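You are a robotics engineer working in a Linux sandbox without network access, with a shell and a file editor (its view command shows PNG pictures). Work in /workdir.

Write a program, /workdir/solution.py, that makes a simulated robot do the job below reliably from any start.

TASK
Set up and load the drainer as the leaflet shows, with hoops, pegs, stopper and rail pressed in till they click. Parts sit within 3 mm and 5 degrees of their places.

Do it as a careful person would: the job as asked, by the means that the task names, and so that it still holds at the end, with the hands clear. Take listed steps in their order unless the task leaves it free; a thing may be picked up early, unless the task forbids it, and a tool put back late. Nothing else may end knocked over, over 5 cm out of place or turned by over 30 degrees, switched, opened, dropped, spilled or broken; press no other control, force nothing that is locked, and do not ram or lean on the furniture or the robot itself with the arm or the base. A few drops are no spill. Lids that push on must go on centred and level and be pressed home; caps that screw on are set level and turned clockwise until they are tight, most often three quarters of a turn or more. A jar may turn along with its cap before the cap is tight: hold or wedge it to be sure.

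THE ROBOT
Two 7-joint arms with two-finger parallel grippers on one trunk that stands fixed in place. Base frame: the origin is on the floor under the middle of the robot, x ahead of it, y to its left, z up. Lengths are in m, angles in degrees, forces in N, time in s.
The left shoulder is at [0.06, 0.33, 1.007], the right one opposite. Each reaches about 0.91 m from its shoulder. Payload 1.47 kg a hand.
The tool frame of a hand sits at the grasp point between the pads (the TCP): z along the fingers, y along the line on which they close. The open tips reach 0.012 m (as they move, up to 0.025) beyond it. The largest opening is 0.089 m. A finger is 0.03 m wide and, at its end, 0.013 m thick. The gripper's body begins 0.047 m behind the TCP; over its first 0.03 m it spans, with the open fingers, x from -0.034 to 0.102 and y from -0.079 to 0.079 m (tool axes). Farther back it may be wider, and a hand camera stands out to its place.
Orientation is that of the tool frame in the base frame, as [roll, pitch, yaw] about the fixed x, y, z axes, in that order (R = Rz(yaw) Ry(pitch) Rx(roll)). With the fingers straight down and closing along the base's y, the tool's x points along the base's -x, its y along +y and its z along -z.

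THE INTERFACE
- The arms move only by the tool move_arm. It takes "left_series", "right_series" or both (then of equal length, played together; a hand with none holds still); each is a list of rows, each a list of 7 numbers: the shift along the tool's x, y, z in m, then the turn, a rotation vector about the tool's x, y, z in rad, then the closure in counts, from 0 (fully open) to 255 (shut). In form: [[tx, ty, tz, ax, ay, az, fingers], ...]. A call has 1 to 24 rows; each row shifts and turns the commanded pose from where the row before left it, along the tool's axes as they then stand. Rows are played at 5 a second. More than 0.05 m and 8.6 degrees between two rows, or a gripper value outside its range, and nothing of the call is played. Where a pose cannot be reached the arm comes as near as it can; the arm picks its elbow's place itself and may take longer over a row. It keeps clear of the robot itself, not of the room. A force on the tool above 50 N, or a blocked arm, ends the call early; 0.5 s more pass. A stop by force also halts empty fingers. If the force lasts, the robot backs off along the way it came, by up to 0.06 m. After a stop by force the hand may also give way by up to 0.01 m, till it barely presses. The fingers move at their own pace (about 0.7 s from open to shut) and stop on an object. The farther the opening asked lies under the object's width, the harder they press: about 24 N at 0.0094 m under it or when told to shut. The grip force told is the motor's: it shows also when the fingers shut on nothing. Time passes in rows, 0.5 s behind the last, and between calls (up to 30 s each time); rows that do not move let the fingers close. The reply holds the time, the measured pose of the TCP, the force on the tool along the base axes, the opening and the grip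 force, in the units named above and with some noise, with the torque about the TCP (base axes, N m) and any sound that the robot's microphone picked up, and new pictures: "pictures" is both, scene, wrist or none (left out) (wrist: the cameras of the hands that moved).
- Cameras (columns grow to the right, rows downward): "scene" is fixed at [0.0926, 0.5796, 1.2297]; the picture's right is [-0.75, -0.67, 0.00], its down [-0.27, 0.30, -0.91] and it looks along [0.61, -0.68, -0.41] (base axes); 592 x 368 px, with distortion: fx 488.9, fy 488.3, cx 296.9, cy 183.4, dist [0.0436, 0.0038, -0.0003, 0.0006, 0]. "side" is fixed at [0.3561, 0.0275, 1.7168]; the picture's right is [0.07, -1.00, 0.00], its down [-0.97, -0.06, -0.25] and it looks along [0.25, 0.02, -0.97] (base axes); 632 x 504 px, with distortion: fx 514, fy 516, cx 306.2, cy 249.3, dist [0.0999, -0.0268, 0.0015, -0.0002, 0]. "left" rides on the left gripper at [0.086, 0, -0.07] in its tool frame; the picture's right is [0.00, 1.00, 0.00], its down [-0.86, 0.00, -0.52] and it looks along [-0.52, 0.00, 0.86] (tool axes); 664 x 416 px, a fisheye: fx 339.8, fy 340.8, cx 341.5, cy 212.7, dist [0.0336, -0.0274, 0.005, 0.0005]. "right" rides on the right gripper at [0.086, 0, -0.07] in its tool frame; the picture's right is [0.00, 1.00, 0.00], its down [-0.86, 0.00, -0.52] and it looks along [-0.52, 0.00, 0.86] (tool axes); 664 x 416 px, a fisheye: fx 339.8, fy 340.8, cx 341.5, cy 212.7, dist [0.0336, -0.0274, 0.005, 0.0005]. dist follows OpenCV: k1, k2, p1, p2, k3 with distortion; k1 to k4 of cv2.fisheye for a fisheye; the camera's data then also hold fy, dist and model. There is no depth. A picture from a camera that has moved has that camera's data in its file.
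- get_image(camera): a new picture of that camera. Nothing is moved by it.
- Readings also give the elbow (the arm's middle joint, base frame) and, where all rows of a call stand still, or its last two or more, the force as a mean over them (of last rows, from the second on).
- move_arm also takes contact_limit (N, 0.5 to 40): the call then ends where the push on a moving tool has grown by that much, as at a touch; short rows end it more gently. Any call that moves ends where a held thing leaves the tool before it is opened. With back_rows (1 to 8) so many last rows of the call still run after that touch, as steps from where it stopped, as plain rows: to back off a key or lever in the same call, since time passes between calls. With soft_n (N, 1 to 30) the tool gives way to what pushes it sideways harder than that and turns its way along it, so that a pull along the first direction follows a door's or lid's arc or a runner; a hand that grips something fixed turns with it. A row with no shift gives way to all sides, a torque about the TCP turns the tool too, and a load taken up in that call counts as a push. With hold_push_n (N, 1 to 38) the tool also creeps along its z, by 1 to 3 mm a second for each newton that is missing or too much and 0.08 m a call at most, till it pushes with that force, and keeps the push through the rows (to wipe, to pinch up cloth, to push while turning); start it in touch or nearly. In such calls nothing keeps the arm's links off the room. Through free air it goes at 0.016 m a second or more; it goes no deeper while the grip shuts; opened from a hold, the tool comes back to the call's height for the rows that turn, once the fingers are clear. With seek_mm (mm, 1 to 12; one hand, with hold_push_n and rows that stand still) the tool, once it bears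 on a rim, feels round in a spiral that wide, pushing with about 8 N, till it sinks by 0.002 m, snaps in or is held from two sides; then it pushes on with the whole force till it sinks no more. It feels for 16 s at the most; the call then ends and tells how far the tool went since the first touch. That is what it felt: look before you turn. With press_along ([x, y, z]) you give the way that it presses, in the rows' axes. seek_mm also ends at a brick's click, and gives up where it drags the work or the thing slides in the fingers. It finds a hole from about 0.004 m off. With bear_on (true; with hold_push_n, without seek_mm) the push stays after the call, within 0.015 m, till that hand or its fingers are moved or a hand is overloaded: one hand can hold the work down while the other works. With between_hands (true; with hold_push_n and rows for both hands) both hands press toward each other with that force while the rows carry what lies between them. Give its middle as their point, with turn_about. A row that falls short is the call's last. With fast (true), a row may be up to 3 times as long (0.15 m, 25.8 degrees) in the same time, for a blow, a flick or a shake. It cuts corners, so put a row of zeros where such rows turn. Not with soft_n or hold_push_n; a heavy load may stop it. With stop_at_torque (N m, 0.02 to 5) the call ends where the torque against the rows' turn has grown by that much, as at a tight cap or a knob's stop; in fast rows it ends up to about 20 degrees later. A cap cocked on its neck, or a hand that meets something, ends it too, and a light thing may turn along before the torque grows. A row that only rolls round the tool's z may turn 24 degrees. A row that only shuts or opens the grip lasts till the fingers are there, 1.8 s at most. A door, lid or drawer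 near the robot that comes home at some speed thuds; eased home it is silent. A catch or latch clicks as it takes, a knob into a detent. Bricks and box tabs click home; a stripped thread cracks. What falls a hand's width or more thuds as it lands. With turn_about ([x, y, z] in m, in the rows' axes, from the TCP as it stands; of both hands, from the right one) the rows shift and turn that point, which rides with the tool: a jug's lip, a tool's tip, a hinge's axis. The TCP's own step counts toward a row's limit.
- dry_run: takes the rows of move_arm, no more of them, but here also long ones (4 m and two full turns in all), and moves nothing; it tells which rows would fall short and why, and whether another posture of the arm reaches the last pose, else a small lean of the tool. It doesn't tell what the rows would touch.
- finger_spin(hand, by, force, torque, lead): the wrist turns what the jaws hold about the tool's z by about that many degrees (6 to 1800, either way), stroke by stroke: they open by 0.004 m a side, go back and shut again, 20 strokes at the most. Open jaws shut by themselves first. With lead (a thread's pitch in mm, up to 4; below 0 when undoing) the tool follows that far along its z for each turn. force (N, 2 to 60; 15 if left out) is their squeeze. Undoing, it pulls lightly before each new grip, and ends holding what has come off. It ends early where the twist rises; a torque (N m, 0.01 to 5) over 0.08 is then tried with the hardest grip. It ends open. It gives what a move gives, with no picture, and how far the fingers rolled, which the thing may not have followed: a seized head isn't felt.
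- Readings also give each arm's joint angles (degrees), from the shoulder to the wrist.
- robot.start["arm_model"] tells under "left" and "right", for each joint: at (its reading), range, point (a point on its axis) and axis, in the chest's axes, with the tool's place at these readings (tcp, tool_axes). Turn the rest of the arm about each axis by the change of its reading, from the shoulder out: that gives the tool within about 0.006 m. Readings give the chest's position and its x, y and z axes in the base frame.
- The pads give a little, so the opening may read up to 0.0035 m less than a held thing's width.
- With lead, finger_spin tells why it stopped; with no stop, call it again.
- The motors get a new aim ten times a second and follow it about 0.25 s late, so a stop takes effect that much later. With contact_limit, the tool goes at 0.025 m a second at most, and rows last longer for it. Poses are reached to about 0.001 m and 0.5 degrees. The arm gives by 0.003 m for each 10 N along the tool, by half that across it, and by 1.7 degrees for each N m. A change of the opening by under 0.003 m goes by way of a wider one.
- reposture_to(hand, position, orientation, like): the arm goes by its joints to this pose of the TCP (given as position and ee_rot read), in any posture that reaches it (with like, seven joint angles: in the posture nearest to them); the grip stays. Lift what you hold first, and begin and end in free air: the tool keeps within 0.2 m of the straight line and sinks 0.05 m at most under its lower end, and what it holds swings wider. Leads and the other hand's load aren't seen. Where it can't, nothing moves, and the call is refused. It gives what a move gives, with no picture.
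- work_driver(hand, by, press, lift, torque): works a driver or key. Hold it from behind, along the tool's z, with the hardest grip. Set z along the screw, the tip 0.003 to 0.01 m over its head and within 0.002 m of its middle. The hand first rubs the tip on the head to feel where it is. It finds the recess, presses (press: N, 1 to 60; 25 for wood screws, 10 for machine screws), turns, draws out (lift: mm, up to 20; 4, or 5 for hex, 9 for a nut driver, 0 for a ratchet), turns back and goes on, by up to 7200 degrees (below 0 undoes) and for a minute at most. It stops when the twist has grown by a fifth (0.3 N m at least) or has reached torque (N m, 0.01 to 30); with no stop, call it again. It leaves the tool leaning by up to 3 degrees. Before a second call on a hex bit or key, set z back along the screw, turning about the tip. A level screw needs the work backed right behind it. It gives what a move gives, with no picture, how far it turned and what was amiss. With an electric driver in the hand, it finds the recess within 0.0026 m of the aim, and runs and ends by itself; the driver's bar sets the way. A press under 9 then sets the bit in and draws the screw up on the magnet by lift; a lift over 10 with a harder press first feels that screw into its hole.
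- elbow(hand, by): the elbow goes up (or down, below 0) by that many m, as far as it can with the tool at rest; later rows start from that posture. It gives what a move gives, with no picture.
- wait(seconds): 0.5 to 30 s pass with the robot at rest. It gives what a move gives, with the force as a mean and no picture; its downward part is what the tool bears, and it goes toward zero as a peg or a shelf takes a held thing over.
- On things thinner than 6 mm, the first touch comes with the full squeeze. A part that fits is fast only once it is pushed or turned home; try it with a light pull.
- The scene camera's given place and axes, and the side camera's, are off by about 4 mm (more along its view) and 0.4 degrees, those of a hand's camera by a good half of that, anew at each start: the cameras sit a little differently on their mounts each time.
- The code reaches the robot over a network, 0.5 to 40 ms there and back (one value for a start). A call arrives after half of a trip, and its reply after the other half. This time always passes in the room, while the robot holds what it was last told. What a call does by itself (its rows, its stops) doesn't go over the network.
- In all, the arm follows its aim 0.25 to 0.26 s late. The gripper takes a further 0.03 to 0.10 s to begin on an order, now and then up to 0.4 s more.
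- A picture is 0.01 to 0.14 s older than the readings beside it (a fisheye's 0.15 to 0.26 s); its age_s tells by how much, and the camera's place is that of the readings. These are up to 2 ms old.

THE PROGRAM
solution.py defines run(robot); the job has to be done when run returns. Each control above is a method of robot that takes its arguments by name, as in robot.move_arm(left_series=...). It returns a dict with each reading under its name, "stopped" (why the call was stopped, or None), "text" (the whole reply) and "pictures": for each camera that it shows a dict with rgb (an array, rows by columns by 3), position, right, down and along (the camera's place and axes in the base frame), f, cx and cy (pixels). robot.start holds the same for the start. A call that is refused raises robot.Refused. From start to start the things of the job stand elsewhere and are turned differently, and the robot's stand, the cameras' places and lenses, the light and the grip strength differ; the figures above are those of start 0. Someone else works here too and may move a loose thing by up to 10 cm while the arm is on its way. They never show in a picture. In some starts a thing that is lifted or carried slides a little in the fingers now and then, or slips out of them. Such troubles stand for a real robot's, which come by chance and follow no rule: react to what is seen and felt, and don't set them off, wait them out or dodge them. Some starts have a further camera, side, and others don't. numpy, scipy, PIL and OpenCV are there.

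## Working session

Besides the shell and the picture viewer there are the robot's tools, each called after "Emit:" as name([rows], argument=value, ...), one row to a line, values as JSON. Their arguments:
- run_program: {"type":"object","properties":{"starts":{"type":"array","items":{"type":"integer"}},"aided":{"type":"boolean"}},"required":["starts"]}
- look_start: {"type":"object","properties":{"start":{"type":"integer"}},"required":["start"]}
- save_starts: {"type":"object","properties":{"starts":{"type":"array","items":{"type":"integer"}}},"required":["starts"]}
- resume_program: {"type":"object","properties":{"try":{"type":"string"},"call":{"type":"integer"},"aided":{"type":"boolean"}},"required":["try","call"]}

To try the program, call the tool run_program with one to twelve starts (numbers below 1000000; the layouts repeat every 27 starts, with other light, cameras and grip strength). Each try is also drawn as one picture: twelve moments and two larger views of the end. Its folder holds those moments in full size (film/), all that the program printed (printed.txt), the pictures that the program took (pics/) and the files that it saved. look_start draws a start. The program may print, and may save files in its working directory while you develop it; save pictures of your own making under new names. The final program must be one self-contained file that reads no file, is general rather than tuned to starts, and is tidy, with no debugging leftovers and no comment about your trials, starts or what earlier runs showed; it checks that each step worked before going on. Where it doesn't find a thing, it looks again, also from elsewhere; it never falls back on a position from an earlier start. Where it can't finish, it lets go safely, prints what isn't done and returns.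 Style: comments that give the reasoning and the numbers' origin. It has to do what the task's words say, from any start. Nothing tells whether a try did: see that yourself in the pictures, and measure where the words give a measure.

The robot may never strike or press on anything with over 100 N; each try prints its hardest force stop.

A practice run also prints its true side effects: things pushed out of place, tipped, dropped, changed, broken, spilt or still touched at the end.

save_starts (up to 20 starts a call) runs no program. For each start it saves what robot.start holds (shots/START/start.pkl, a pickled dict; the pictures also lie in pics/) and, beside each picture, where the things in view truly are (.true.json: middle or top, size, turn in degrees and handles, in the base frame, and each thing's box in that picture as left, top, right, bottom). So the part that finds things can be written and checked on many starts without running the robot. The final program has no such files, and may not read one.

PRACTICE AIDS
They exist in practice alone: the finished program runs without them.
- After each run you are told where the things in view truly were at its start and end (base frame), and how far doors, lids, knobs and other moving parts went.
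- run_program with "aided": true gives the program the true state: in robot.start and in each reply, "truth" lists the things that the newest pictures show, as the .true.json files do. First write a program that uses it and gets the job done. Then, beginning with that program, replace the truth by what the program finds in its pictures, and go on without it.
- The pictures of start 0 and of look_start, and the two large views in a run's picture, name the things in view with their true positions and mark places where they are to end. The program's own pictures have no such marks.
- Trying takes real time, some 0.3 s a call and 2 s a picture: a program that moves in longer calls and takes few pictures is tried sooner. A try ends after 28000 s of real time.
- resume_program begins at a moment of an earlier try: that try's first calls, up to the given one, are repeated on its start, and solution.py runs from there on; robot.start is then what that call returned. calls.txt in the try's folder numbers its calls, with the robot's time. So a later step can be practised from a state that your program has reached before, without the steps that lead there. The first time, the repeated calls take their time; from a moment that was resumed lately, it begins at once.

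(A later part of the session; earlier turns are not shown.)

```bash
cd /workdir && sed -n 1,370p src/6_job*
```

```text
# ---------------------------------------------------------------- finding things

# Where the left camera stands, the point on the table that it looks at, and
# the heading of its picture's top; mirrored for the right. The headings differ
# so that an error in a camera's mount cannot pass for a shift of the base.
SURVEY = [((0.53, 0.10, 1.05), (0.66, 0.04), -140), ((0.75, 0.04, 1.05), (0.68, 0.02), -60),
          ((0.79, 0.27, 1.04), (0.72, 0.23), 0), ((0.60, 0.38, 1.06), (0.65, 0.28), 60)]
# Tall things first: once known, they explain what they hide and what looks like the others.
PARTS = [(SAUCERS, 2), (GLASSES, 2), (RAILS, 1), (HOOPS, 3), (CUPS, 1), (PEGS, 2), (DIVIDERS, 1), (STOPPERS, 1)]
GOOD_MATCH = 0.5            # a part in its true pose gets 0.6 to 0.9; its look-alikes seldom get 0.5
SURE_MATCH = 0.8
RESTING = doubt((3, 3, 1), (1, 1, 3)), 8    # how far off a guess is for a thing that stands square
LEVEL = 0.01                # the doubt in the tilt of what lies flat on the table


class Finder(Mover):
    """Finds the things, and keeps track of them."""

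    def __init__(self, robot):
        super().__init__(robot)
        self.holders = {}       # thing -> what it has been put into

    def all_of(self, kind):
        return [thing for thing in self.things if thing.kind is kind]

    def survey(self):
        """Find the base, calibrate both cameras on it, then find the board and the parts."""
        start = [View(self.robot.start["pictures"][arm.side]["rgb"], arm, self.hands()) for arm in self.arms]
        views = []
        for shift in (0, -0.08):
            for arm, side in zip(self.arms, (1, -1)):
                for eye, target, heading in SURVEY:
                    camera = aimed(np.add(eye, (shift, 0, -shift)) * (1, side, 1),
                                   (target[0], target[1] * side, 0.75), heading * side)
                    tool = camera @ inverse(arm.mount)
                    postures, strains = arm.postures(tool)
                    if self.get_to(arm, tool, postures[np.argmin(strains + effort(postures, arm.joints))]):
                        views += self.look(arm)
            if self.calibrate(start, views):
                break
        else:
            raise Trouble("the base and the parts board are nowhere to be seen")
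        corners = apply(self.board.pose, BOARD.corners)
        search = Search(views, corners.min(0) - 0.06, corners.max(0) + 0.06, 2 * MM)
        for kind, count in PARTS:
            self.admit(self.candidates(kind, search, kind.stances[:1], (0, -BOARD_THICKNESS), count + 6, RESTING),
                       views, count)
        for kind, count in PARTS:
            for _ in range(count - len(self.all_of(kind))):
                # Not as it is usually laid out: have a closer look where its colour and edges are likeliest.
                guesses = search.guesses(kind, kind.stances, self.board.pose[2:3, 3])
                likeliest = next(filter(self.is_free, (Thing(kind, guess) for guess in guesses)), self.board)
                self.seek(kind, likeliest.middle)

    def calibrate(self, start, views):
        """The base is large and rich in edges, so it shows how the cameras really sit."""
        search, mounts = Search(views, (0.4, -0.6), (0.95, 0.6), 5 * MM), [arm.mount for arm in self.arms]
        for guess in search.guesses(TRAY, TRAY.stances, np.arange(0.70, 0.81, 0.01))[:5]:
            base = Thing(TRAY, guess)
            fit({base: doubt(6, (LEVEL, LEVEL, 2))}, views, [], 14)
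            for window in (12, 5):
                found = fit({base: doubt(3, (LEVEL, LEVEL, 1))}, start + views, [], window, self.arms)
            if match(found) > 0.6:
                self.board = self.find_board(search, base)
                self.things, self.room = [base, self.board], [Thing(SURROUNDINGS, self.board.pose)]
                return True
            for arm, mount in zip(self.arms, mounts):
                arm.mount = mount
        return False

    def find_board(self, search, base):
        """Its holders stand in a row, so a fit may settle beside the truth: it is tried shifted along the row too."""
        def best(guesses, spread):
            boards = [Thing(PARTS_BOARD, guess) for guess in guesses]
            return max(boards, key=lambda board: match(fit({board: spread}, search.views, [base], 14)))

        guesses = search.guesses(PARTS_BOARD, [UPRIGHT], [base.pose[2, 3]])
        board = best(guesses[:3], doubt((5, 5, 0.05), (LEVEL, LEVEL, 1.5)))
        for shifts in (range(-30, 31, 10), [0]):
            board = best([board.pose @ at(x=shift * MM) for shift in shifts],
                         doubt((5, 1, 0.05), (LEVEL, LEVEL, 0.2), board.pose[:3, :3]))
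        return board

    def is_free(self, thing):
        """Whether a pose is possible: not inside the board, nor in or on the very spot of a known thing."""
        core, slab = apply(thing.pose, thing.kind.core), np.array([*BOARD_HALF, 100]) * MM
        corners = apply(inverse(self.board.pose) @ thing.pose, thing.shape.corners)
        return not (inside(corners, 5 * MM - slab, slab * (1, 1, 0) - 5 * MM).any()
                    or any(t.shape.nearest(apply(inverse(t.pose), core), MM) < -2 * MM
                           or t.kind is thing.kind and np.linalg.norm(t.middle - thing.middle) < 10 * MM
                           for t in self.things))

    def merit(self, thing, views, *stages):
        """Fit a guess, in stages of (doubt, window); tells how well edges and colour bear it out, or 0."""
        for spread, window in stages:
            edges = match(fit({thing: spread}, views, self.things, window))
        colour = tint(thing, views, self.things)
        # A saucer's only colour is a thin blue rim.
        pale = colour < (0.12 if thing.kind is SAUCERS else 0.24)
        return 0 if pale or edges < GOOD_MATCH or not self.is_free(thing) else edges * np.sqrt(colour)

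    def candidates(self, kind, search, stances, heights, count, *stages):
        """The likeliest things of a kind in a search, fitted: (merit, thing). Heights are mm above the board."""
        guesses = search.guesses(kind, stances, self.board.pose[2, 3] + np.array(heights) * MM)
        things = itertools.islice(filter(self.is_free, (Thing(kind, guess) for guess in guesses)), count)
        return [(self.merit(thing, search.views, *stages), thing) for thing in things]

    def admit(self, candidates, views, count):
        """Add up to count of the candidates to what is known, the best first; gives them."""
        added = []
        for merit, thing in sorted(candidates, key=lambda candidate: -candidate[0]):
            if merit and len(added) < count and self.merit(thing, views, (doubt(0.7, 0.7), 4)):
                added.append(thing)
                self.things.append(thing)
        return added

    def identify(self, kind, views, spot):
        """Look for a thing in the views of a spot, however it may lie or lean; gives it, or None."""
        fine, coarse = (Search(views, spot - 0.15, spot + 0.15, cell) for cell in (2 * MM, 4 * MM))
        found = self.candidates(kind, fine, kind.stances, (-BOARD_THICKNESS, 0, FLOOR), 8, RESTING, (doubt(2, 3), 6))
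        if max((merit for merit, _ in found), default=0) < 0.62:
            found += self.candidates(kind, coarse, kind.askew(), (-10, 2, 14, 30), 30, (doubt(6, 8), 18), (doubt(2, 3), 8))
        return (self.admit(found, views, 1) or [None])[0]

    def look_round(self, spot, count=3):
        """Pictures of a spot on the table from different sides, by the hands that are free."""
        points = spot + lattice((-0.07, 0, 0.07), (-0.07, 0, 0.07), (0,))
        points[:, 2] = self.board.pose[2, 3] + 0.03
        views = []
        for _ in range(count):
            arm = self.face([arm for arm in self.arms if not arm.load], points, None, unlike(views, spot))
            views += self.look(arm) if arm else []
        return views

    def seek(self, kind, *likely):
        """Look for a thing: at the likely spots, then all along the board. Gives it, or None."""
        spots = apply(self.board.pose, lattice((0.27, 0, -0.27), (0.06, -0.08), (0,)))
        for spot in [*likely, *sorted(spots, key=lambda spot: sum(np.linalg.norm(spot - near) for near in likely))]:
            thing = self.identify(kind, self.look_round(spot), spot)
            if thing:
                return thing
        return None

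    def put(self, thing, place):
        """Give a thing a new pose; what it holds goes along."""
        for part in [part for part, holder in self.holders.items() if holder is thing]:
            self.put(part, place @ inverse(thing.pose) @ part.pose)
        thing.pose = place

    def confirm(self, thing, views, guesses):
        """Refit a thing from each guess (pose, doubt, window); tells whether the views bear one out.

        The likeliest guess comes first. A bolder one can always be bent to fit
        a little better, so it has to win by a clear margin: two readings at least.
        """
        first, best, needed = thing.pose, None, 0
        for thing.pose, spread, window in guesses:
            expected = length(traces([thing], views, self.things))
            found = fit({thing: spread}, views, self.things, window)
            score = match(found) + 0.2 * tint(thing, views, self.things)
            if length(found) > 0.6 * expected and score > needed:
                needed = score + max(0.04, 2 / length(found))
                best = thing.pose if match(found) > GOOD_MATCH else best
                if match(found) > SURE_MATCH:
                    break
        thing.pose = first
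        if best is not None:
            self.put(thing, best)
        return best is not None

    def still_there(self, thing, views):
        """Whether a thing rests about where it is thought to."""
        if thing.kind is TRAY:
            spreads = doubt((1.5, 1.5, 0.1), (LEVEL, LEVEL, 1)), doubt((6, 6, 0.1), (LEVEL, LEVEL, 4))
        else:
            spreads = doubt((1, 1, 0.4), (0.5, 0.5, 1.5)), doubt((5, 5, 1.5), (3, 3, 6))
        known = thing.pose
        guesses = [(known, spreads[0], 8), (known, spreads[1], 24)]
        if thing in self.shaken:        # unclicked, it can lean by 7 degrees in its socket
            plumb = pose(spin(swing(known[:3, 2], EZ)) @ known[:3, :3], known[:3, 3])
            guesses += [(plumb @ about(EY, lean), doubt(1, 2), 12) for lean in (-7, 0, 7)]
        return self.confirm(thing, views, guesses)

    def find_again(self, thing, *likely):
        """Look for a thing that is not where it should be."""
        parts = [part for part in self.holders if part is not thing and self.root(part) is thing]
        self.things = [t for t in self.things if t is not thing and t not in parts]
        self.holders.pop(thing, None)
        found = self.seek(thing.kind, thing.middle, *likely)
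        if found:
            self.put(thing, found.pose)
            self.things[self.things.index(found)] = thing
            self.things += parts

    def root(self, thing):
        return self.root(self.holders[thing]) if thing in self.holders else thing

    def audit(self, views, but):
        """Make sure that no loose thing in full view has been moved by someone else."""
        for thing in list(self.things):
            if thing in (but, self.board) or thing in self.holders:
                continue
            found = traces([thing], views, self.things)
            if length(found) > 10 and match(found) < 0.25 and not self.still_there(thing, views):
                self.find_again(thing)
                raise Trouble(f"the {thing.kind.name} was not where it had been")


# ---------------------------------------------------------------- the job

SEATED = 4 * MM     # nearer its seat than this, a part is in; on a rim it is 8 mm or more above


class Step:
    """One part to be put in its place.

    place is its pose in the frame of its holder, whose axes serve for the rest.
    entry lists the offsets (mm) by which it gets there: at the first it is
    measured, well clear of everything, and from the last it goes straight down.
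    within (mm) is how closely it must be aimed along x and y. Once it is in,
    it settles by sag and can lie off by play (mm along, degrees about the axes).
    It enters turned by slant and is let go `drop` mm above its seat.
    """

    def __init__(self, kind, holder, place, entry, within, play=(0.4, 0.4), sag=np.eye(4), slant=np.eye(4), drop=0):
        self.kind, self.holder, self.place, self.clicks = kind, holder, place, kind in CLICKING
        self.entry, self.within, self.play, self.sag = np.array(entry) * MM, np.array(within) * MM, play, sag
        self.slant, self.drop, self.part, self.failures = slant, drop * MM, None, 0


def on_floor(spot):
    return at(*np.array([*spot, FLOOR]) * MM)


def socket(kind, spot, depth):
    return Step(kind, TRAY, on_floor(spot), [(0, 0, depth + 16), (0, 0, depth + 3)], (0.6, 0.6))


def tipped(forward, degrees):
    """A standing saucer with its lower edge so many mm, and its top so many degrees, toward its hollow side."""
    return at(57 * MM, 0, (14 + forward) * MM) @ about(EY, degrees) @ at(-57 * MM, 0, -14 * MM)


def leaflet():
    """The leaflet's steps 2 to 9; step 1 is the base as it stands."""
    return ([socket(HOOPS, slot, 12) for slot in HOOP_SLOTS]
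            + [socket(PEGS, spot, 12) for spot in PEG_SOCKETS]
            + [socket(STOPPERS, DRAIN, 8), socket(RAILS, RAIL_SLOT, 12)]
            # The hook has 1.5 mm of play either way, and half a newton sideways on the top bar unclicks the
            # rail. So the cup comes down well off the bars and moves over last, with its 13 mm lip just above.
            # Let go, it swings about its hook till it rests on the lower bar.
            + [Step(CUPS, RAILS, at(-21.5 * MM, 0, 27 * MM), [(-12, 0, 36), (-2.5, 0, 29), (-2.5, 0, 17), (0, 0, 16)],
                    (0.35, 0.8), ((0.6, 2, 0.4), (0.2, 0.6, 0.4)), at(z=0.085) @ about(EY, -1.5) @ at(z=-0.085)),
               # The divider's foot meets the hook 84 mm, the cup's mouth 81 mm and its ribs 76 mm above its seat.
               # It keeps toward the hook, for a touch on the other side adds to the pull of the cup's weight.
               Step(DIVIDERS, CUPS, at(-5.5 * MM, 0, 4 * MM), [(0, 0, 100), (0.3, 0, 85.5)],
                    (0.6, 0.3), ((1, 0.6, 0.7), (0.6, 1, 1)), drop=66)]
            # A saucer stands on the two ledges and leans back on a hoop. Upright, it passes the hoops with 2 mm
            # to spare, and a graze unclicks them. Tipped forward, it has the next hoop's top in its hollow
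            # and 4 mm to spare. So the one farther from the pegs goes first.
            + [Step(SAUCERS, TRAY, at((x - 7.3) * MM, 0, 81.4 * MM) @ about(EY, 90), [(0, 0, 82), (0, 0, 68)],
                    (0.7, 1), ((1, 0.4, 0.3), (0.3, 1.5, 1.5)), tipped(0.5, -2.3), tipped(-2.5, 10)) for x in (-95, -65)]
            + [Step(GLASSES, TRAY, on_floor(spot), [(0, 0, 75), (0, 0, 18)], (0.7, 0.7), ((1.5, 1.5, 0.3), 0.3))
               for spot in PEG_SOCKETS])


class Job(Finder):
    """Carries out the leaflet."""

    def __init__(self, robot):
        super().__init__(robot)
        self.steps = leaflet()

    def holder_of(self, step):
        holders = self.all_of(step.holder) or [self.seek(step.holder)]
        if not holders[0]:
            raise Trouble(f"the {step.holder.name} is nowhere to be seen")
        return holders[0]

    def goal_of(self, step):
        """The pose that the part is aimed at, and the holder's axes."""
        place = self.holder_of(step).pose
        return place @ step.place, place[:3, :3]

    def ends_of(self, step):
        """The poses in which the part may be let go, and the offset from them at which it is measured."""
        goal, axes = self.goal_of(step)
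        return shifted(goal @ step.slant, step.drop * EZ) @ step.kind.twins, axes @ step.entry[0] - step.drop * EZ

    def fetch(self, thing, grip):
        """Look at the thing once more from close by, then grip it."""
        arm, planned = grip.arm, thing.pose
        self.travel(arm, hover_over(thing.pose @ inverse(grip.hold)), grip.posture)
        arm.jaws(grip.width + grip.spare)
        views = self.look(arm)
        if not self.still_there(thing, views):
            arm.jaws(1)
            self.find_again(thing)
            raise Trouble(f"the {thing.kind.name} was not where it had been")
        self.audit(views, thing)
        tool = thing.pose @ inverse(grip.hold)
        if thing.misfit(planned)[0] > 4 * MM or thing.misfit(planned)[1] > 6:
            raise Trouble(f"the {thing.kind.name} has shifted")
        touched = (arm.feel(tool @ at(z=-BACK_OFF)) or arm.feel(tool @ at(z=-4 * MM))
                   or arm.steady(tool, np.eye(3) / (0.8 * MM, 0.8 * MM, 1.2 * MM)))
        if grip.depth < 2.5 * MM and not touched:   # no more than the error in height: the tips feel for the board
            arm.feel(tool @ at(z=2 * MM))
        if touched and apart(arm.pose, tool)[0] > 2.5 * MM:
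            self.blocked.append(tool)
            self.leave(arm)
            raise Trouble(f"the hand met something on its way to the {thing.kind.name}")
        arm.jaws(0)
        # The pads give, so the opening may read up to 3.5 mm under the part's width.
        if not max(grip.width - 4 * MM, 1.2 * MM) < arm.width < grip.width + 3 * MM:
            arm.jaws(grip.width + grip.spare)
            self.leave(arm)
            raise Trouble(f"the fingers did not close well on the {thing.kind.name}")
        self.holders.pop(thing, None)
        arm.take(thing, shifted(grip.hold, (inverse(arm.pose) @ tool)[:3, 3] * (1, 0, 1)))   # the pads centre it along y
        # Holders are up to 8 mm deep and fit closely, so the thing is eased out.
        arm.move(line(arm.aim, shifted(arm.aim, 12 * MM * EZ), 4.1 * MM))

    def leave(self, arm):
        back = arm.pose @ at(z=-BACK_OFF)
        arm.move(np.concatenate([line(arm.pose, back, 9 * MM), line(back, shifted(back, RISE * EZ), 0.025)]))

    def watch(self, arm, line_of_sight, weight):
        """Bring the other arm to where its camera sees what this one holds, if it can along the given line."""
        thing = arm.load
        points = thing.shape.points[::len(thing.shape.points) // 60]
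        points = apply(thing.pose, points[points[:, 2] < 0.045] if thing.kind is DIVIDERS else points)
        self.face([self.other(arm)], points, thing, lambda rays: weight * (1 - np.abs(rays @ line_of_sight)))

    def show(self, arm, closely=False):
        """Pictures of what an arm holds, by both cameras.

        A slide or a turn between the pads shows best from along the line on which they close.
        The twist of a thin plate shows only from a little to either side of its edge.
        """
        if not closely:
            self.watch(arm, arm.pose[:3, 1], 4)
            return self.look(*self.arms)
        views = []
        for turn, arms in ((-20, [self.other(arm)]), (20, self.arms)):
            self.watch(arm, (arm.load.pose @ about(EZ, turn))[:3, 0], 20)
            views += self.look(*arms)
        return views

    def find_in_hand(self, arm, views):
        """Find out how the held thing sits; tells whether it could be made out.

        It can slide and turn between the pads, but they centre and square it
        better than a camera can see. A saucer's wall and the divider's head have some play.
        """
        thing, axes = arm.load, arm.pose[:3, :3]
        pads = arm.pose @ at(z=0.015)
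        lever, (play, twist) = thing.middle - pads[:3, 3], {SAUCERS: (0.7, 0.7), DIVIDERS: (0.3, 1.2)}.get(thing.kind, (0.01, 0.01))
        near, far = (doubt((shift, play, shift), (twist * turn, turn, twist * turn), axes, lever)
                     for shift, turn in ((0.8, 1.0), (3, 4)))
        downhill = axes[2, 1] * axes[:, 1] - EZ
        slid = [shifted(pads @ about(EY, turn) @ inverse(pads) @ thing.pose, drop * MM * downhill)
                for drop, turn in ((0, 0), (7, 0), (0, 9), (0, -9), (-7, 0), (14, 0), (4, 20), (4, -20))]
        seen = (self.confirm(thing, views, [(thing.pose, near, 8)] + [(place, far, 18) for place in slid])
                or self.confirm(thing, views, [(thing.pose, doubt(3, 4, axes, lever), 18)]))
        if seen:
            fit({thing: near}, views, self.things, 6)
        arm.hold = inverse(arm.pose) @ thing.pose
        return seen or length(traces([thing], views, self.things)) < 25     # the pads hide too much to tell
```

```bash
cd /workdir && sed -n 371,720p src/6_job*; cat dbg.py
```

```text
    def find_base(self, views, sure=False):
        """Keep track of the base, which a press may shove a little.

        The survey places it to 0.2 mm, 250 readings only to 0.6 mm and 0.25 degrees. So a small
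        change is taken over in part, and a large one only after two more pictures.
        """
        base = self.holder_of(self.steps[0])
        known, there = base.pose, self.still_there(base, views)
        readings, (distance, angle) = length(traces([base], views, self.things)), apart(known, base.pose)
        if there and distance < 1.5 * MM and angle < 0.6:
            self.put(base, between(known, base.pose, readings / (readings + 500)))
        elif not sure:
            self.put(base, known)
            self.find_base(views + self.look_round(base.middle, 2), sure=True)
        elif not there:
            self.find_again(base)
            raise Trouble("the base is not where it had been")

    def locate(self, step, views):
        """Refit a part that has been put in; tells whether it sits within the task's 3 mm and 5 degrees."""
        thing, (goal, axes) = step.part, self.goal_of(step)
        there = thing.twin_of(goal)
        # Its seat leaves it little play, and that steadies the fit. A rail that is unclicked leans.
        seated = [(there @ step.sag, doubt(*step.play, axes), 8)]
        if step.kind is RAILS:
            seated += [(there @ about(EY, lean), doubt(0.5, 1.2), 8) for lean in (-7.5, 7.5, -4, 4)]
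        seen = (self.confirm(thing, views, seated)
                or self.confirm(thing, views, [(thing.pose, doubt(3, 3), 16), (there, doubt(6, 6), 24)]))
        distance, angle = thing.misfit(goal)
        # Nothing centres a glass, so it must keep the limit by the error of this measurement too.
        good = seen and distance < (2.2 if step.kind is GLASSES else 3) * MM and angle < (2.5 if step.clicks else 5)
        if good and step.clicks:        # then it sits exactly on its seat
            self.put(thing, goal)
        return good

    def check(self, step, views):
        """Make sure that a part sits in its place; a doubt is settled by two more pictures."""
        thing = step.part
        if self.locate(step, views):
            return
        views = views + self.look_round(thing.middle, 2)
        if self.locate(step, views):
            return
        there = self.still_there(thing, views)
        if step.clicks:
            self.fast.discard(thing)
            self.shaken.add(thing)
        if not (there and step.kind is RAILS):
            step.part = None
        if not there:
            self.find_again(thing)
        raise Trouble(f"the {thing.kind.name} does not sit in its place")

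    def review(self):
        """Look at the drainer from three sides and check the rail and the load, for one part may nudge another."""
        views = self.look_round(self.holder_of(self.steps[0]).middle)
        self.find_base(views)
        for step in self.steps:
            if step.part and (step.kind is RAILS or not step.clicks):
                self.check(step, views)

    def check_holders(self, step, views):
        """Make sure of the base, and of the parts that are to carry this one."""
        if step.holder is TRAY:
            return self.find_base(views)
        below = next(other for other in self.steps if other.kind is step.holder)
        self.check_holders(below, views)
        self.check(below, views)

    def height_left(self, arm, step):
        return arm.load.pose[2, 3] - self.goal_of(step)[0][2, 3]

    def aim(self, arm, step, aside):
        """Bring the held thing to the end of its entry, aside of it the way it fits tightest; tells whether it is there."""
        goal, axes = self.goal_of(step)
        final = shifted(arm.load.twin_of(goal @ step.slant) @ inverse(arm.hold), aside * axes[:, np.argmin(step.within)])
        stations = shifted(final, step.entry[1:] @ axes.T)
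        nose = apply(arm.hold, np.array([0, 0, 72 * MM * (step.kind is CUPS)]))    # its foot, or the lip of the cup's hook
        return not (any(arm.feel(shifted(station, 2 * MM * EZ)) for station in stations)
                    or arm.steady(stations[-1], axes / (*step.within, 1.2 * MM), nose))

    def land(self, arm, step):
        """Let the held thing down till it bears; tells whether it got in."""
        # Short rows where it enters and where it lands, for the arm stops 0.25 s late.
        top = step.entry[-1, 2] / MM
        heights = top - np.r_[np.arange(1, 13, 0.9), np.arange(15, 120, 3.5)]
        heights = np.r_[heights[heights > 5], np.arange(3.6, -6.1, -1.2)]
        arm.play(shifted(arm.aim, (heights[:, None] - top) * MM * EZ), contact_limit=2.5 if step.clicks else 2)
        if step.clicks and self.height_left(arm, step) > SEATED:
            # It stands on the socket's rim. A harder push than this would turn it between the pads.
            arm.command(np.zeros((5, 6)), hold_push_n=4, seek_mm=3, press_along=(-arm.pose[2, :3]).tolist())
        return self.height_left(arm, step) < SEATED and (not step.clicks or self.press(arm))

    def sink(self, arm, step, height, force):
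        """Let the held thing down to a height above its seat; gives the height that it has then.

        Every row scatters the tool anew, so near the rail they are as few as can be.
        """
        way = (height - self.height_left(arm, step)) * self.goal_of(step)[1][:, 2]
        arm.play(line(arm.aim, shifted(arm.aim, way), 0.03), contact_limit=force)
        return self.height_left(arm, step)

    def hang(self, arm, step):
        """Let the cup down to a millimetre above the bar: to bear on it would pry at the rail."""
        height = self.sink(arm, step, 0.9 * MM, 3)
        if 1.6 * MM < height < SEATED:
            height = self.sink(arm, step, 1.0 * MM, 3)
        return height < SEATED

    def slide_in(self, arm, step):
        """Set the divider 10 mm into its groove, which takes it from there: a hand that guided it on would pry too."""
        return self.sink(arm, step, step.drop, 2) < 72 * MM

    def tilt_in(self, arm, step):
        """Let the saucer down between the hoops, and right it just above the ledges."""
        upright = arm.load.twin_of(self.goal_of(step)[0] @ tipped(0.5, 2)) @ inverse(arm.hold)
        if self.sink(arm, step, 12 * MM, 3) < 16 * MM and not arm.feel(shifted(upright, 3 * MM * EZ)):
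            arm.play(line(arm.aim, shifted(upright, -6 * MM * EZ), 1.2 * MM), contact_limit=2)
        return self.height_left(arm, step) < SEATED

    def press(self, arm):
        """Press the held part home; tells whether it clicked. It takes 8 to 10 N, and slips at 20."""
        for force in (13, 18):
            if arm.load not in self.fast:
                arm.play(line(arm.aim, shifted(arm.aim, -0.028 * EZ), 2.5 * MM), contact_limit=force)
        return arm.load in self.fast

    def click_again(self, arm, step, tool):
        """Grip a part that stands unclicked in its socket, press it and let go, till it stays clicked.

        A part that is held under strain pops loose as the fingers open.
        """
        for _ in range(8):
            if step.part in self.fast:
                break
            arm.feel(tool)
            arm.steady(tool, np.eye(3) / (0.5 * MM, 0.5 * MM, 2 * MM))
            arm.jaws(0)
            arm.take(step.part, inverse(arm.pose) @ step.part.twin_of(self.goal_of(step)[0]))
            self.press(arm)
            arm.let_go(arm.width + SPARE_TO_LEAVE)

    def reseat(self, step):
        """Click the rail home again, whatever hangs on it, by the top of a post.

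        The fingers keep 3 mm from the cup, and open wide enough for a post that leans by 16 mm.
        """
        def grips():
            return np.array([self.goal_of(step)[0] @ twin @ at(0, 55 * MM, 108 * MM + tip_reach(5 * MM)) @ about(EZ, turn) @ DOWN
                             for twin in RAILS.twins for turn in (90, -90)])

        choices = [(strain, arm, k, posture) for arm in self.arms for k, grip in enumerate(grips())
                   for posture, strain in zip(*arm.postures(hover_over(grip)))]
        _, arm, k, posture = min(choices, key=lambda choice: choice[0])
        self.travel(arm, hover_over(grips()[k]), posture)
        arm.jaws(0.05)
        self.find_base(self.look(arm))
        self.click_again(arm, step, grips()[k])
        self.leave(arm)
        if step.part in self.shaken:
            step.part = None
            raise Trouble("the rail will not click where it stands")
        self.put(step.part, self.goal_of(step)[0])
        self.review()

    def set_down(self, arm, step):
        """Set the held thing down in the place over which it is, and check it."""
        lower = {CUPS: self.hang, DIVIDERS: self.slide_in, SAUCERS: self.tilt_in}.get(step.kind, self.land)
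        for aside in (0,) if step.clicks else (0, 0.7, -0.7, 0, 1.3, -1.3):    # a socket is felt for anyway
            views = self.show(arm, step.kind is DIVIDERS)
            if not self.find_in_hand(arm, views):
                raise Trouble(f"the {step.kind.name} cannot be made out in the hand")
            self.check_holders(step, views)
            above, unclicked = arm.pose, self.shaken - {arm.load}
            if self.aim(arm, step, aside * MM) and self.shaken - {arm.load} == unclicked and lower(arm, step):
                break
            arm.move(line(arm.aim, shifted(arm.aim, (above - arm.aim)[2, 3] * EZ), 0.03))
            arm.move(line(arm.aim, above, 0.01))
            if self.shaken - {arm.load} != unclicked:
                raise Trouble(f"the {step.kind.name} has unclicked a part")
        else:
            raise Trouble(f"the {step.kind.name} will not go into its place")
        step.part, self.holders[arm.load] = arm.load, self.holder_of(step)
        seated = shifted(arm.pose, (arm.load.twin_of(self.goal_of(step)[0]) - arm.load.pose)[:3, 3] * (1, 1, 0))
        arm.let_go(arm.width + SPARE_TO_LEAVE)
        if step.clicks:
            self.click_again(arm, step, seated)
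        self.leave(arm)
        views = self.look(*self.arms)
        if self.shaken - unclicked:
            raise Trouble("a part has come unclicked")
        self.check_holders(step, views)
        self.check(step, views)

    def free_places(self, thing, count):
        """Poses in which a thing can rest on the board with the most room round it. A saucer needs its rack."""
        if thing.kind is SAUCERS:
            racks = self.board.pose @ pose(place=lattice(SAUCER_RACKS, (60,), (0,)) * MM) @ SAUCERS.stances[0]
            return np.array([rack @ twin for rack in racks for twin in SAUCERS.twins if not any(
                t is not thing and np.linalg.norm(t.middle - apply(rack, SAUCER.middle)) < 0.03 for t in self.things)])
        spots = self.board.pose @ pose(place=lattice(np.arange(-0.26, 0.27, 0.02), np.arange(-0.08, 0.03, 0.02), (0,)))
        points = np.vstack([apply(t.pose, t.shape.points) for t in self.things if t is not thing])
        points = points[points[:, 2] > self.board.pose[2, 3] + 3 * MM]
        room = np.array([np.linalg.norm(points[:, :2] - spot[:2, 3], axis=1).min() for spot in spots])
        places = []
        for _ in range(count):
            spot = spots[np.argmax(room)]
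            room[apart(spots, spot)[0] < 0.08] = 0
            stances = thing.kind.stances[:1 if thing.kind in (CUPS, GLASSES) else 2]
            places += [spot @ about(EZ, heading) @ stance for stance in stances for heading in range(0, 360, 30)]
        places, others = np.array(places), [t for t in self.obstacles(thing)]
        return places[gaps(thing.shape, shifted(places, 5 * MM * EZ), others, 4 * MM) >= 4 * MM]

    def pick_up(self, step):
        """Take the part for a step in a grip that will do for its place; gives the arm, if it holds it."""
        loose = [t for t in self.all_of(step.kind) if all(t is not s.part for s in self.steps)] or [self.seek(step.kind)]
        if not loose[0]:
            raise Trouble(f"no {step.kind.name} is to be seen")
        loose = [t for t in loose if t.misfit(self.goal_of(step)[0])[0] < 0.02] or loose    # one that is there goes first
        plans = {thing: self.plan(thing, *self.ends_of(step)) for thing in loose}
        plans = {thing: grip for thing, grip in plans.items() if grip}
        if not plans:
            return self.turn_round(loose[0], step)
        thing = min(plans, key=lambda t: plans[t].cost)
        self.fetch(thing, plans[thing])
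        return plans[thing].arm

    def in_the_way(self, step):
        """What later steps have put on or against the place of this one, in their order."""
        later = dict.fromkeys(s.kind for s in self.steps[self.steps.index(step):] if not (s.clicks or s.kind is step.kind))
        pile = [Thing(step.kind, self.goal_of(step)[0])]
        for thing in [t for kind in later for t in self.all_of(kind) if t in self.holders]:
            if gaps(thing.shape, thing.pose[None], pile, 0.012)[0] < 0.012:
                pile.append(thing)
        return pile[1:]

    def take_away(self, thing):
        """Take a loaded part off the drainer again. An unclicked part leans under it, so both are found anew."""
        views = self.look_round(thing.middle, 2)
        for part in [*self.shaken, *(t for t in self.all_of(CUPS) if t in self.holders), thing]:
            self.still_there(part, views)
        self.move_aside(thing, self.free_places(thing, 3))

    def do(self, step):
        """One try at a step."""
        arm, pile = next((arm for arm in self.arms if arm.load), None), self.in_the_way(step)
        if arm and (pile or step.part or arm.load.kind is not step.kind):
            self.lay_down(arm, self.free_places(arm.load, 3))
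        elif step.part:
            self.reseat(step)
        elif pile:
            self.take_away(pile[-1])
        elif arm := arm or self.pick_up(step):
            self.carry(arm, *self.ends_of(step))
            self.set_down(arm, step)

    def turn_round(self, thing, step):
        """No single grip serves both ends: lay the thing down so that one does."""
        places, lies, extra = self.free_places(thing, 2), thing.pose, []
        for thing.pose in places:
            onward = self.plan(thing, *self.ends_of(step))
            extra.append(onward.cost if onward else np.inf)
        thing.pose, extra = lies, np.array(extra)
        good = extra < extra.min(initial=np.inf) + 2
        self.move_aside(thing, places[good], extra[good])

    def move_aside(self, thing, places, extra=0.0):
        grip = len(places) and self.plan(thing, places, self.lift_for(thing), extra)
        if not grip:
            raise Trouble(f"no grip on the {thing.kind.name} is within reach")
        self.fetch(thing, grip)
        self.lay_down(grip.arm, places)

    def lift_for(self, thing):
        """How far above the board a carry ends; a saucer must clear its 65 mm rack."""
        return (0.085 if thing.kind is SAUCERS else 0.025) * EZ

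    def lay_down(self, arm, places):
        """Put the held thing on the board, in the easiest of the places."""
        thing, lift = arm.load, self.lift_for(arm.load)
        place = self.carry(arm, places, lift)
        self.find_in_hand(arm, self.show(arm))
        final = thing.twin_of(place) @ inverse(arm.hold)
        arm.steady(shifted(final, lift - 0.012 * EZ), np.eye(3) / (0.6 * MM, 0.6 * MM, 2 * MM))
        arm.feel(shifted(final, 6 * MM * EZ)) or arm.play(line(arm.aim, shifted(final, -0.01 * EZ), 1.5 * MM), contact_limit=2.5)
        arm.let_go(arm.width + SPARE_TO_LEAVE)
        self.leave(arm)

    def recover(self, patience):
        """Find what a hand has lost, and lay down what it has held through more troubles than patience."""
        for arm in self.arms:
            thing = arm.load
            if thing and arm.has_lost_it():
                arm.load = None
                arm.play(line(arm.aim, shifted(arm.aim, 0.05 * EZ)))
                self.find_again(thing, arm.taken_from)
            elif thing and arm.troubles > patience:
                self.lay_down(arm, self.free_places(thing, 3))

    def next_step(self):
        """The first step whose part is not, or no longer, in its place. Only the rail is clicked again where it stands."""
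        for step in self.steps:
            if step.part not in self.holders or step.part in self.shaken and step.kind is not RAILS:
                step.part = None
        return next((step for step in self.steps if not step.part or step.part in self.shaken), None)

    def work(self):
        self.survey()
        for _ in range(6 * len(self.steps)):
            step = self.next_step()
            if step and step.failures > 7:
                return
            try:
                self.recover(1)
                if not step:
                    return self.review()
                self.do(step)
            except Trouble as trouble:
                print(f"{step.kind.name if step else 'review'}: {trouble}")
                if step:
                    step.failures += 1
                for arm in self.arms:
                    arm.troubles += 1

    def finish(self):
        self.recover(-1)
        for arm in self.arms:
            self.park(arm)


def run(robot):
    job = Job(robot)
    for stage in (job.work, job.finish):
        try:
            stage()
        except Trouble as trouble:
            print(trouble)
    undone = [step.kind.name for step in job.steps if not step.part]
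    print("Not done: " + ", ".join(undone) if undone else "The drainer is set up and loaded.")


# ======== development harness (not part of the final program)
import pickle, time, traceback, os
np.set_printoptions(precision=2, suppress=True, linewidth=220)
LOG = open('log.txt', 'w', buffering=1)
def log(*a): print(*a, file=LOG)
KINDS = {k.name: k for k in (TRAY, PARTS_BOARD, SURROUNDINGS, HOOPS, PEGS, STOPPERS, RAILS, CUPS, DIVIDERS, SAUCERS, GLASSES)}
TRUE = {'drainer base': 'base', 'saucer hoop': 'hoop', 'orange peg': 'peg', 'black drain stopper': 'stopper', 'steel rail': 'rail',
        'hooked cutlery cup': 'cup', 'cup divider': 'divider', 'saucer': 'saucer', 'amber tea glass': 'glass'}
class Enough(Exception): pass
class Spy:
    def __init__(s, robot):
        s.r, s.start, s.Refused, s.n, s.t, s.truth, s.last = robot, robot.start, robot.Refused, 0, 0, None, None
    def __getattr__(s, name):
        def call(**kw):
            s.n += 1
            if s.t > LIMIT: raise Enough()
            try: r = getattr(s.r, name)(**kw)
            except s.Refused as e:
                log('  #%d %s REFUSED %s' % (s.n, name, e)); raise
            s.t = r.get('time_s', s.t); s.last = r
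            if r.get('pictures'): s.truth = r.get('truth')
            h = kw.get('hand') or ('left' if 'left_series' in kw else 'right')
            opt = {k: (np.round(v, 2).tolist()) for k, v in kw.items() if k in ('contact_limit', 'hold_push_n', 'seek_mm', 'soft_n')}
            e = ''
            if name == 'move_arm' and not r['stopped']:
                rows = np.array(kw[h + '_series']); A = functools.reduce(np.matmul, pose(spin(rows[:, 3:6]), rows[:, :3]), JOB[0].arms[h == 'right'].aim)
                e = 'e%s' % ((r[h + '_position'] - A[:3, 3]) * 1e3).round(1)
            stop = r['stopped'] or ''
            if 'changed by as much' in stop: stop = 'TOUCH' + stop.split()[3]
            log('  #%d t%.0f %s n%d %s p%s %s F%s w%.1f %s %s' % (s.n, s.t, h[0] + ('' if name == 'move_arm' else ' ' + name), len(kw.get(h + '_series', ())), ' '.join(k[0] + str(v) for k, v in opt.items()), (np.array(r[h + '_position']) * 1e3).round(1), e,
                np.array(r[h + '_contact_force']).round().astype(int), r[h + '_gripper_width'] * 1e3, stop[:110], ' '.join(l for l in r['text'].splitlines() if l.startswith(('heard', 'note', 'seek')))))
            return r
        return call
def err(job, thing):
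    T = [t for t in (job.robot.truth or []) if TRUE.get(t['name']) == thing.kind.name]
    if not T: return ''
    t = min(T, key=lambda t: np.linalg.norm(thing.middle - t['centre']))
    return 'err%s tilt %.1f/%s' % (((thing.middle - t['centre']) * 1e3).round(1), angle_between(thing.pose[:3, 2], EZ), t.get('tilt', 0))
def state(job):
    ix = lambda t: job.things.index(t) if t in job.things else None
    return dict(n=job.robot.n, things=[(t.kind.name, t.pose) for t in job.things], room=[t.pose for t in job.room],
                holders=[(ix(a), ix(b)) for a, b in job.holders.items()], parts=[ix(s.part) for s in job.steps], fast=[ix(t) for t in job.fast], shaken=[ix(t) for t in job.shaken],
                arms=[dict(mount=a.mount, closure=a.closure, load=ix(a.load), hold=a.hold, gripped=getattr(a, 'gripped', 0), pose=a.pose, aim=a.aim, joints=a.joints, width=a.width) for a in job.arms])
def restore(job, S):
    job.things = [Thing(KINDS[k], p) for k, p in S['things']]; job.room = [Thing(SURROUNDINGS, p) for p in S['room']]
    get = lambda i: None if i is None else job.things[i]
    job.board = (job.all_of(PARTS_BOARD) or [None])[0]; job.holders = {get(a): get(b) for a, b in S['holders'] if a is not None and b is not None}
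    for s, i in zip(job.steps, S['parts']): s.part = get(i)
    job.fast = {get(i) for i in S.get('fast', [i for i in S['parts'] if i is not None and get(i).kind in CLICKING])}; job.shaken = {get(i) for i in S.get('shaken', [])}
    for a, d in zip(job.arms, S['arms']): a.__dict__.update(d); a.load = get(d['load'])
def wrap(cls, name, before=None, after=None):
    old = getattr(cls, name)
    def new(s, *a, **k):
        if before: before(s, *a)
        t0 = time.process_time(); r = old(s, *a, **k)
        if after: after(s, r, time.process_time() - t0, *a)
        return r
    setattr(cls, name, new)
def _look(job, views, dt, *arms):
    pickle.dump(dict(state=state(job), truth=job.robot.truth, views=[(v.arm.side, cv2.imencode('.png', job.robot.last['pictures'][v.arm.side]['rgb'])[1]) for v in views]),
                open('look%03d.pkl' % job.robot.n, 'wb'))
wrap(Mover, 'look', after=_look)
def _conf(job, r, dt, thing, views, guesses):
    if views and job.robot.n > 0 and thing in job.things:
        F = traces([thing], views, job.things)
        log('      %s %s match %.2f tint %.2f n%s moved %s %.1fdeg %s cpu %.1f' % ('fit' if r else 'NOFIT', thing.kind.name, match(F), tint(thing, views, job.things), [round(f.weight.sum()) for f in F], ((thing.middle - apply(guesses[0][0], thing.shape.middle)) * 1e3).round(1), apart(guesses[0][0], thing.pose)[1], err(job, thing), dt))
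wrap(Finder, 'confirm', after=_conf)
_fit = fit
def fit(doubts, views, scene, window=10, arms=()):
    first = {t: t.middle for t in doubts}; R = {t: t.pose for t in doubts}; found = _fit(doubts, views, scene, window, arms)
    if arms:
        for t in doubts: log('      fit %s w%d match %.2f n%s moved %s %.1fdeg %s' % (t.kind.name, window, match(found), [round(f.weight.sum()) for f in found], ((t.middle - first[t]) * 1e3).round(1), apart(R[t], t.pose)[1], err(JOB[0], t)))
    return found
VERBOSE, JOB = [True], [None]
def quiet(*a): VERBOSE[0] = False
def loud(job, r, dt, *a):
    VERBOSE[0] = True
    if isinstance(r, list):
        for t in r: log('   found', t.kind.name, (t.middle * 1e3).round(1), err(job, t), 'cpu %.1f' % dt)
        if not r: log('   no', a[0].name, 'cpu %.1f' % dt)
def _admit(job, r, dt, cands, views, count):
    log('   admit', cands[0][1].kind.name if cands else '', np.sort([m for m, t in cands])[::-1][:5], *['%s %s' % ((t.middle * 1e3).round(1), err(job, t)) for t in r])
wrap(Finder, 'admit', after=_admit)
def _do(job, step):
    pickle.dump(state(job), open('state%03d.pkl' % job.robot.n, 'wb')); log('== step', job.steps.index(step), step.kind.name, 'call', job.robot.n, 't%.0f' % job.robot.t)
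wrap(Job, 'do', _do)
wrap(Job, 'fetch', lambda job, thing, g: log('   fetch %s %s cost %.1f w%.0f+%.0f z%s x%s' % (thing.kind.name, g.arm.side, g.cost, g.width * 1e3, g.spare * 1e3, (thing.pose @ inverse(g.hold))[:3, 2], (thing.pose @ inverse(g.hold))[:3, 0])))
def _off(job, arm, step):
    goal, axes = job.goal_of(step); return ((arm.load.pose - arm.load.twin_of(goal))[:3, 3] @ axes * 1e3).round(1)
for _n in ('aim', 'land', 'sink'): wrap(Job, _n, after=lambda job, r, dt, arm, step, *a, _n=_n: log('   ' + _n, step.kind.name, r if _n != 'sink' else '', _off(job, arm, step)))
def _loc(job, r, dt, step, views):
    d, a = step.part.misfit(job.goal_of(step)[0]); log('   locate', step.kind.name, r, '%.1f mm %.1f deg' % (d * 1e3, a))
wrap(Job, 'locate', after=_loc)
wrap(Job, 'review', lambda job: log('== review'))
wrap(Job, 'watch', after=lambda job, r, dt, arm, *a: log('   watch', (job.other(arm).pose @ job.other(arm).mount)[:3, 3] - arm.load.middle, 'cpu %.1f' % dt))
wrap(Mover, 'suspects', after=lambda job, r, dt: log('   suspects', [(t.kind.name, (t.middle * 1e3).round()) for t in r]))
wrap(Mover, 'plan', after=lambda job, r, dt, t, *a: dt > 4 and log('   plan', t.kind.name, r and round(r.cost, 1), 'cpu %.0f' % dt))
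wrap(Job, 'press', after=lambda job, r, dt, *a: log('   press', r))
_print = print
def print(*a, **k):
    _print(*a, **k)
    if 'file' not in k: _print('>>', *a, file=LOG)
_run = run
_init = Job.__init__
def _new_init(job, robot):
    JOB[0] = job
    if RESUME:
        now = robot.start; robot.start = pickle.load(open(RESUME[0] + '/start.pkl', 'rb')); _init(job, robot)
        S = pickle.load(open(RESUME[0] + '/state%03d.pkl' % RESUME[1], 'rb')); restore(job, S); robot.n = S['n']
        for a, d in zip(job.arms, S['arms']): a.read(now); a.aim = d.get('aim', a.pose)
        job.survey = lambda: None
    else: _init(job, robot)
    only = ONLY
    if PER: only = PER[min(PER, key=lambda k: np.abs(np.array(k) - robot.start['left_position']).sum())]
    if only: job.steps[:] = [job.steps[i] for i in only]
    pickle.dump(robot.start, open('start.pkl', 'wb'))
Job.__init__ = _new_init
def run(robot):
    try: _run(Spy(robot))
    except Enough: log('ENOUGH')
    except Exception:
        log(traceback.format_exc()); raise
    log('cpu %.0f' % time.process_time())
```

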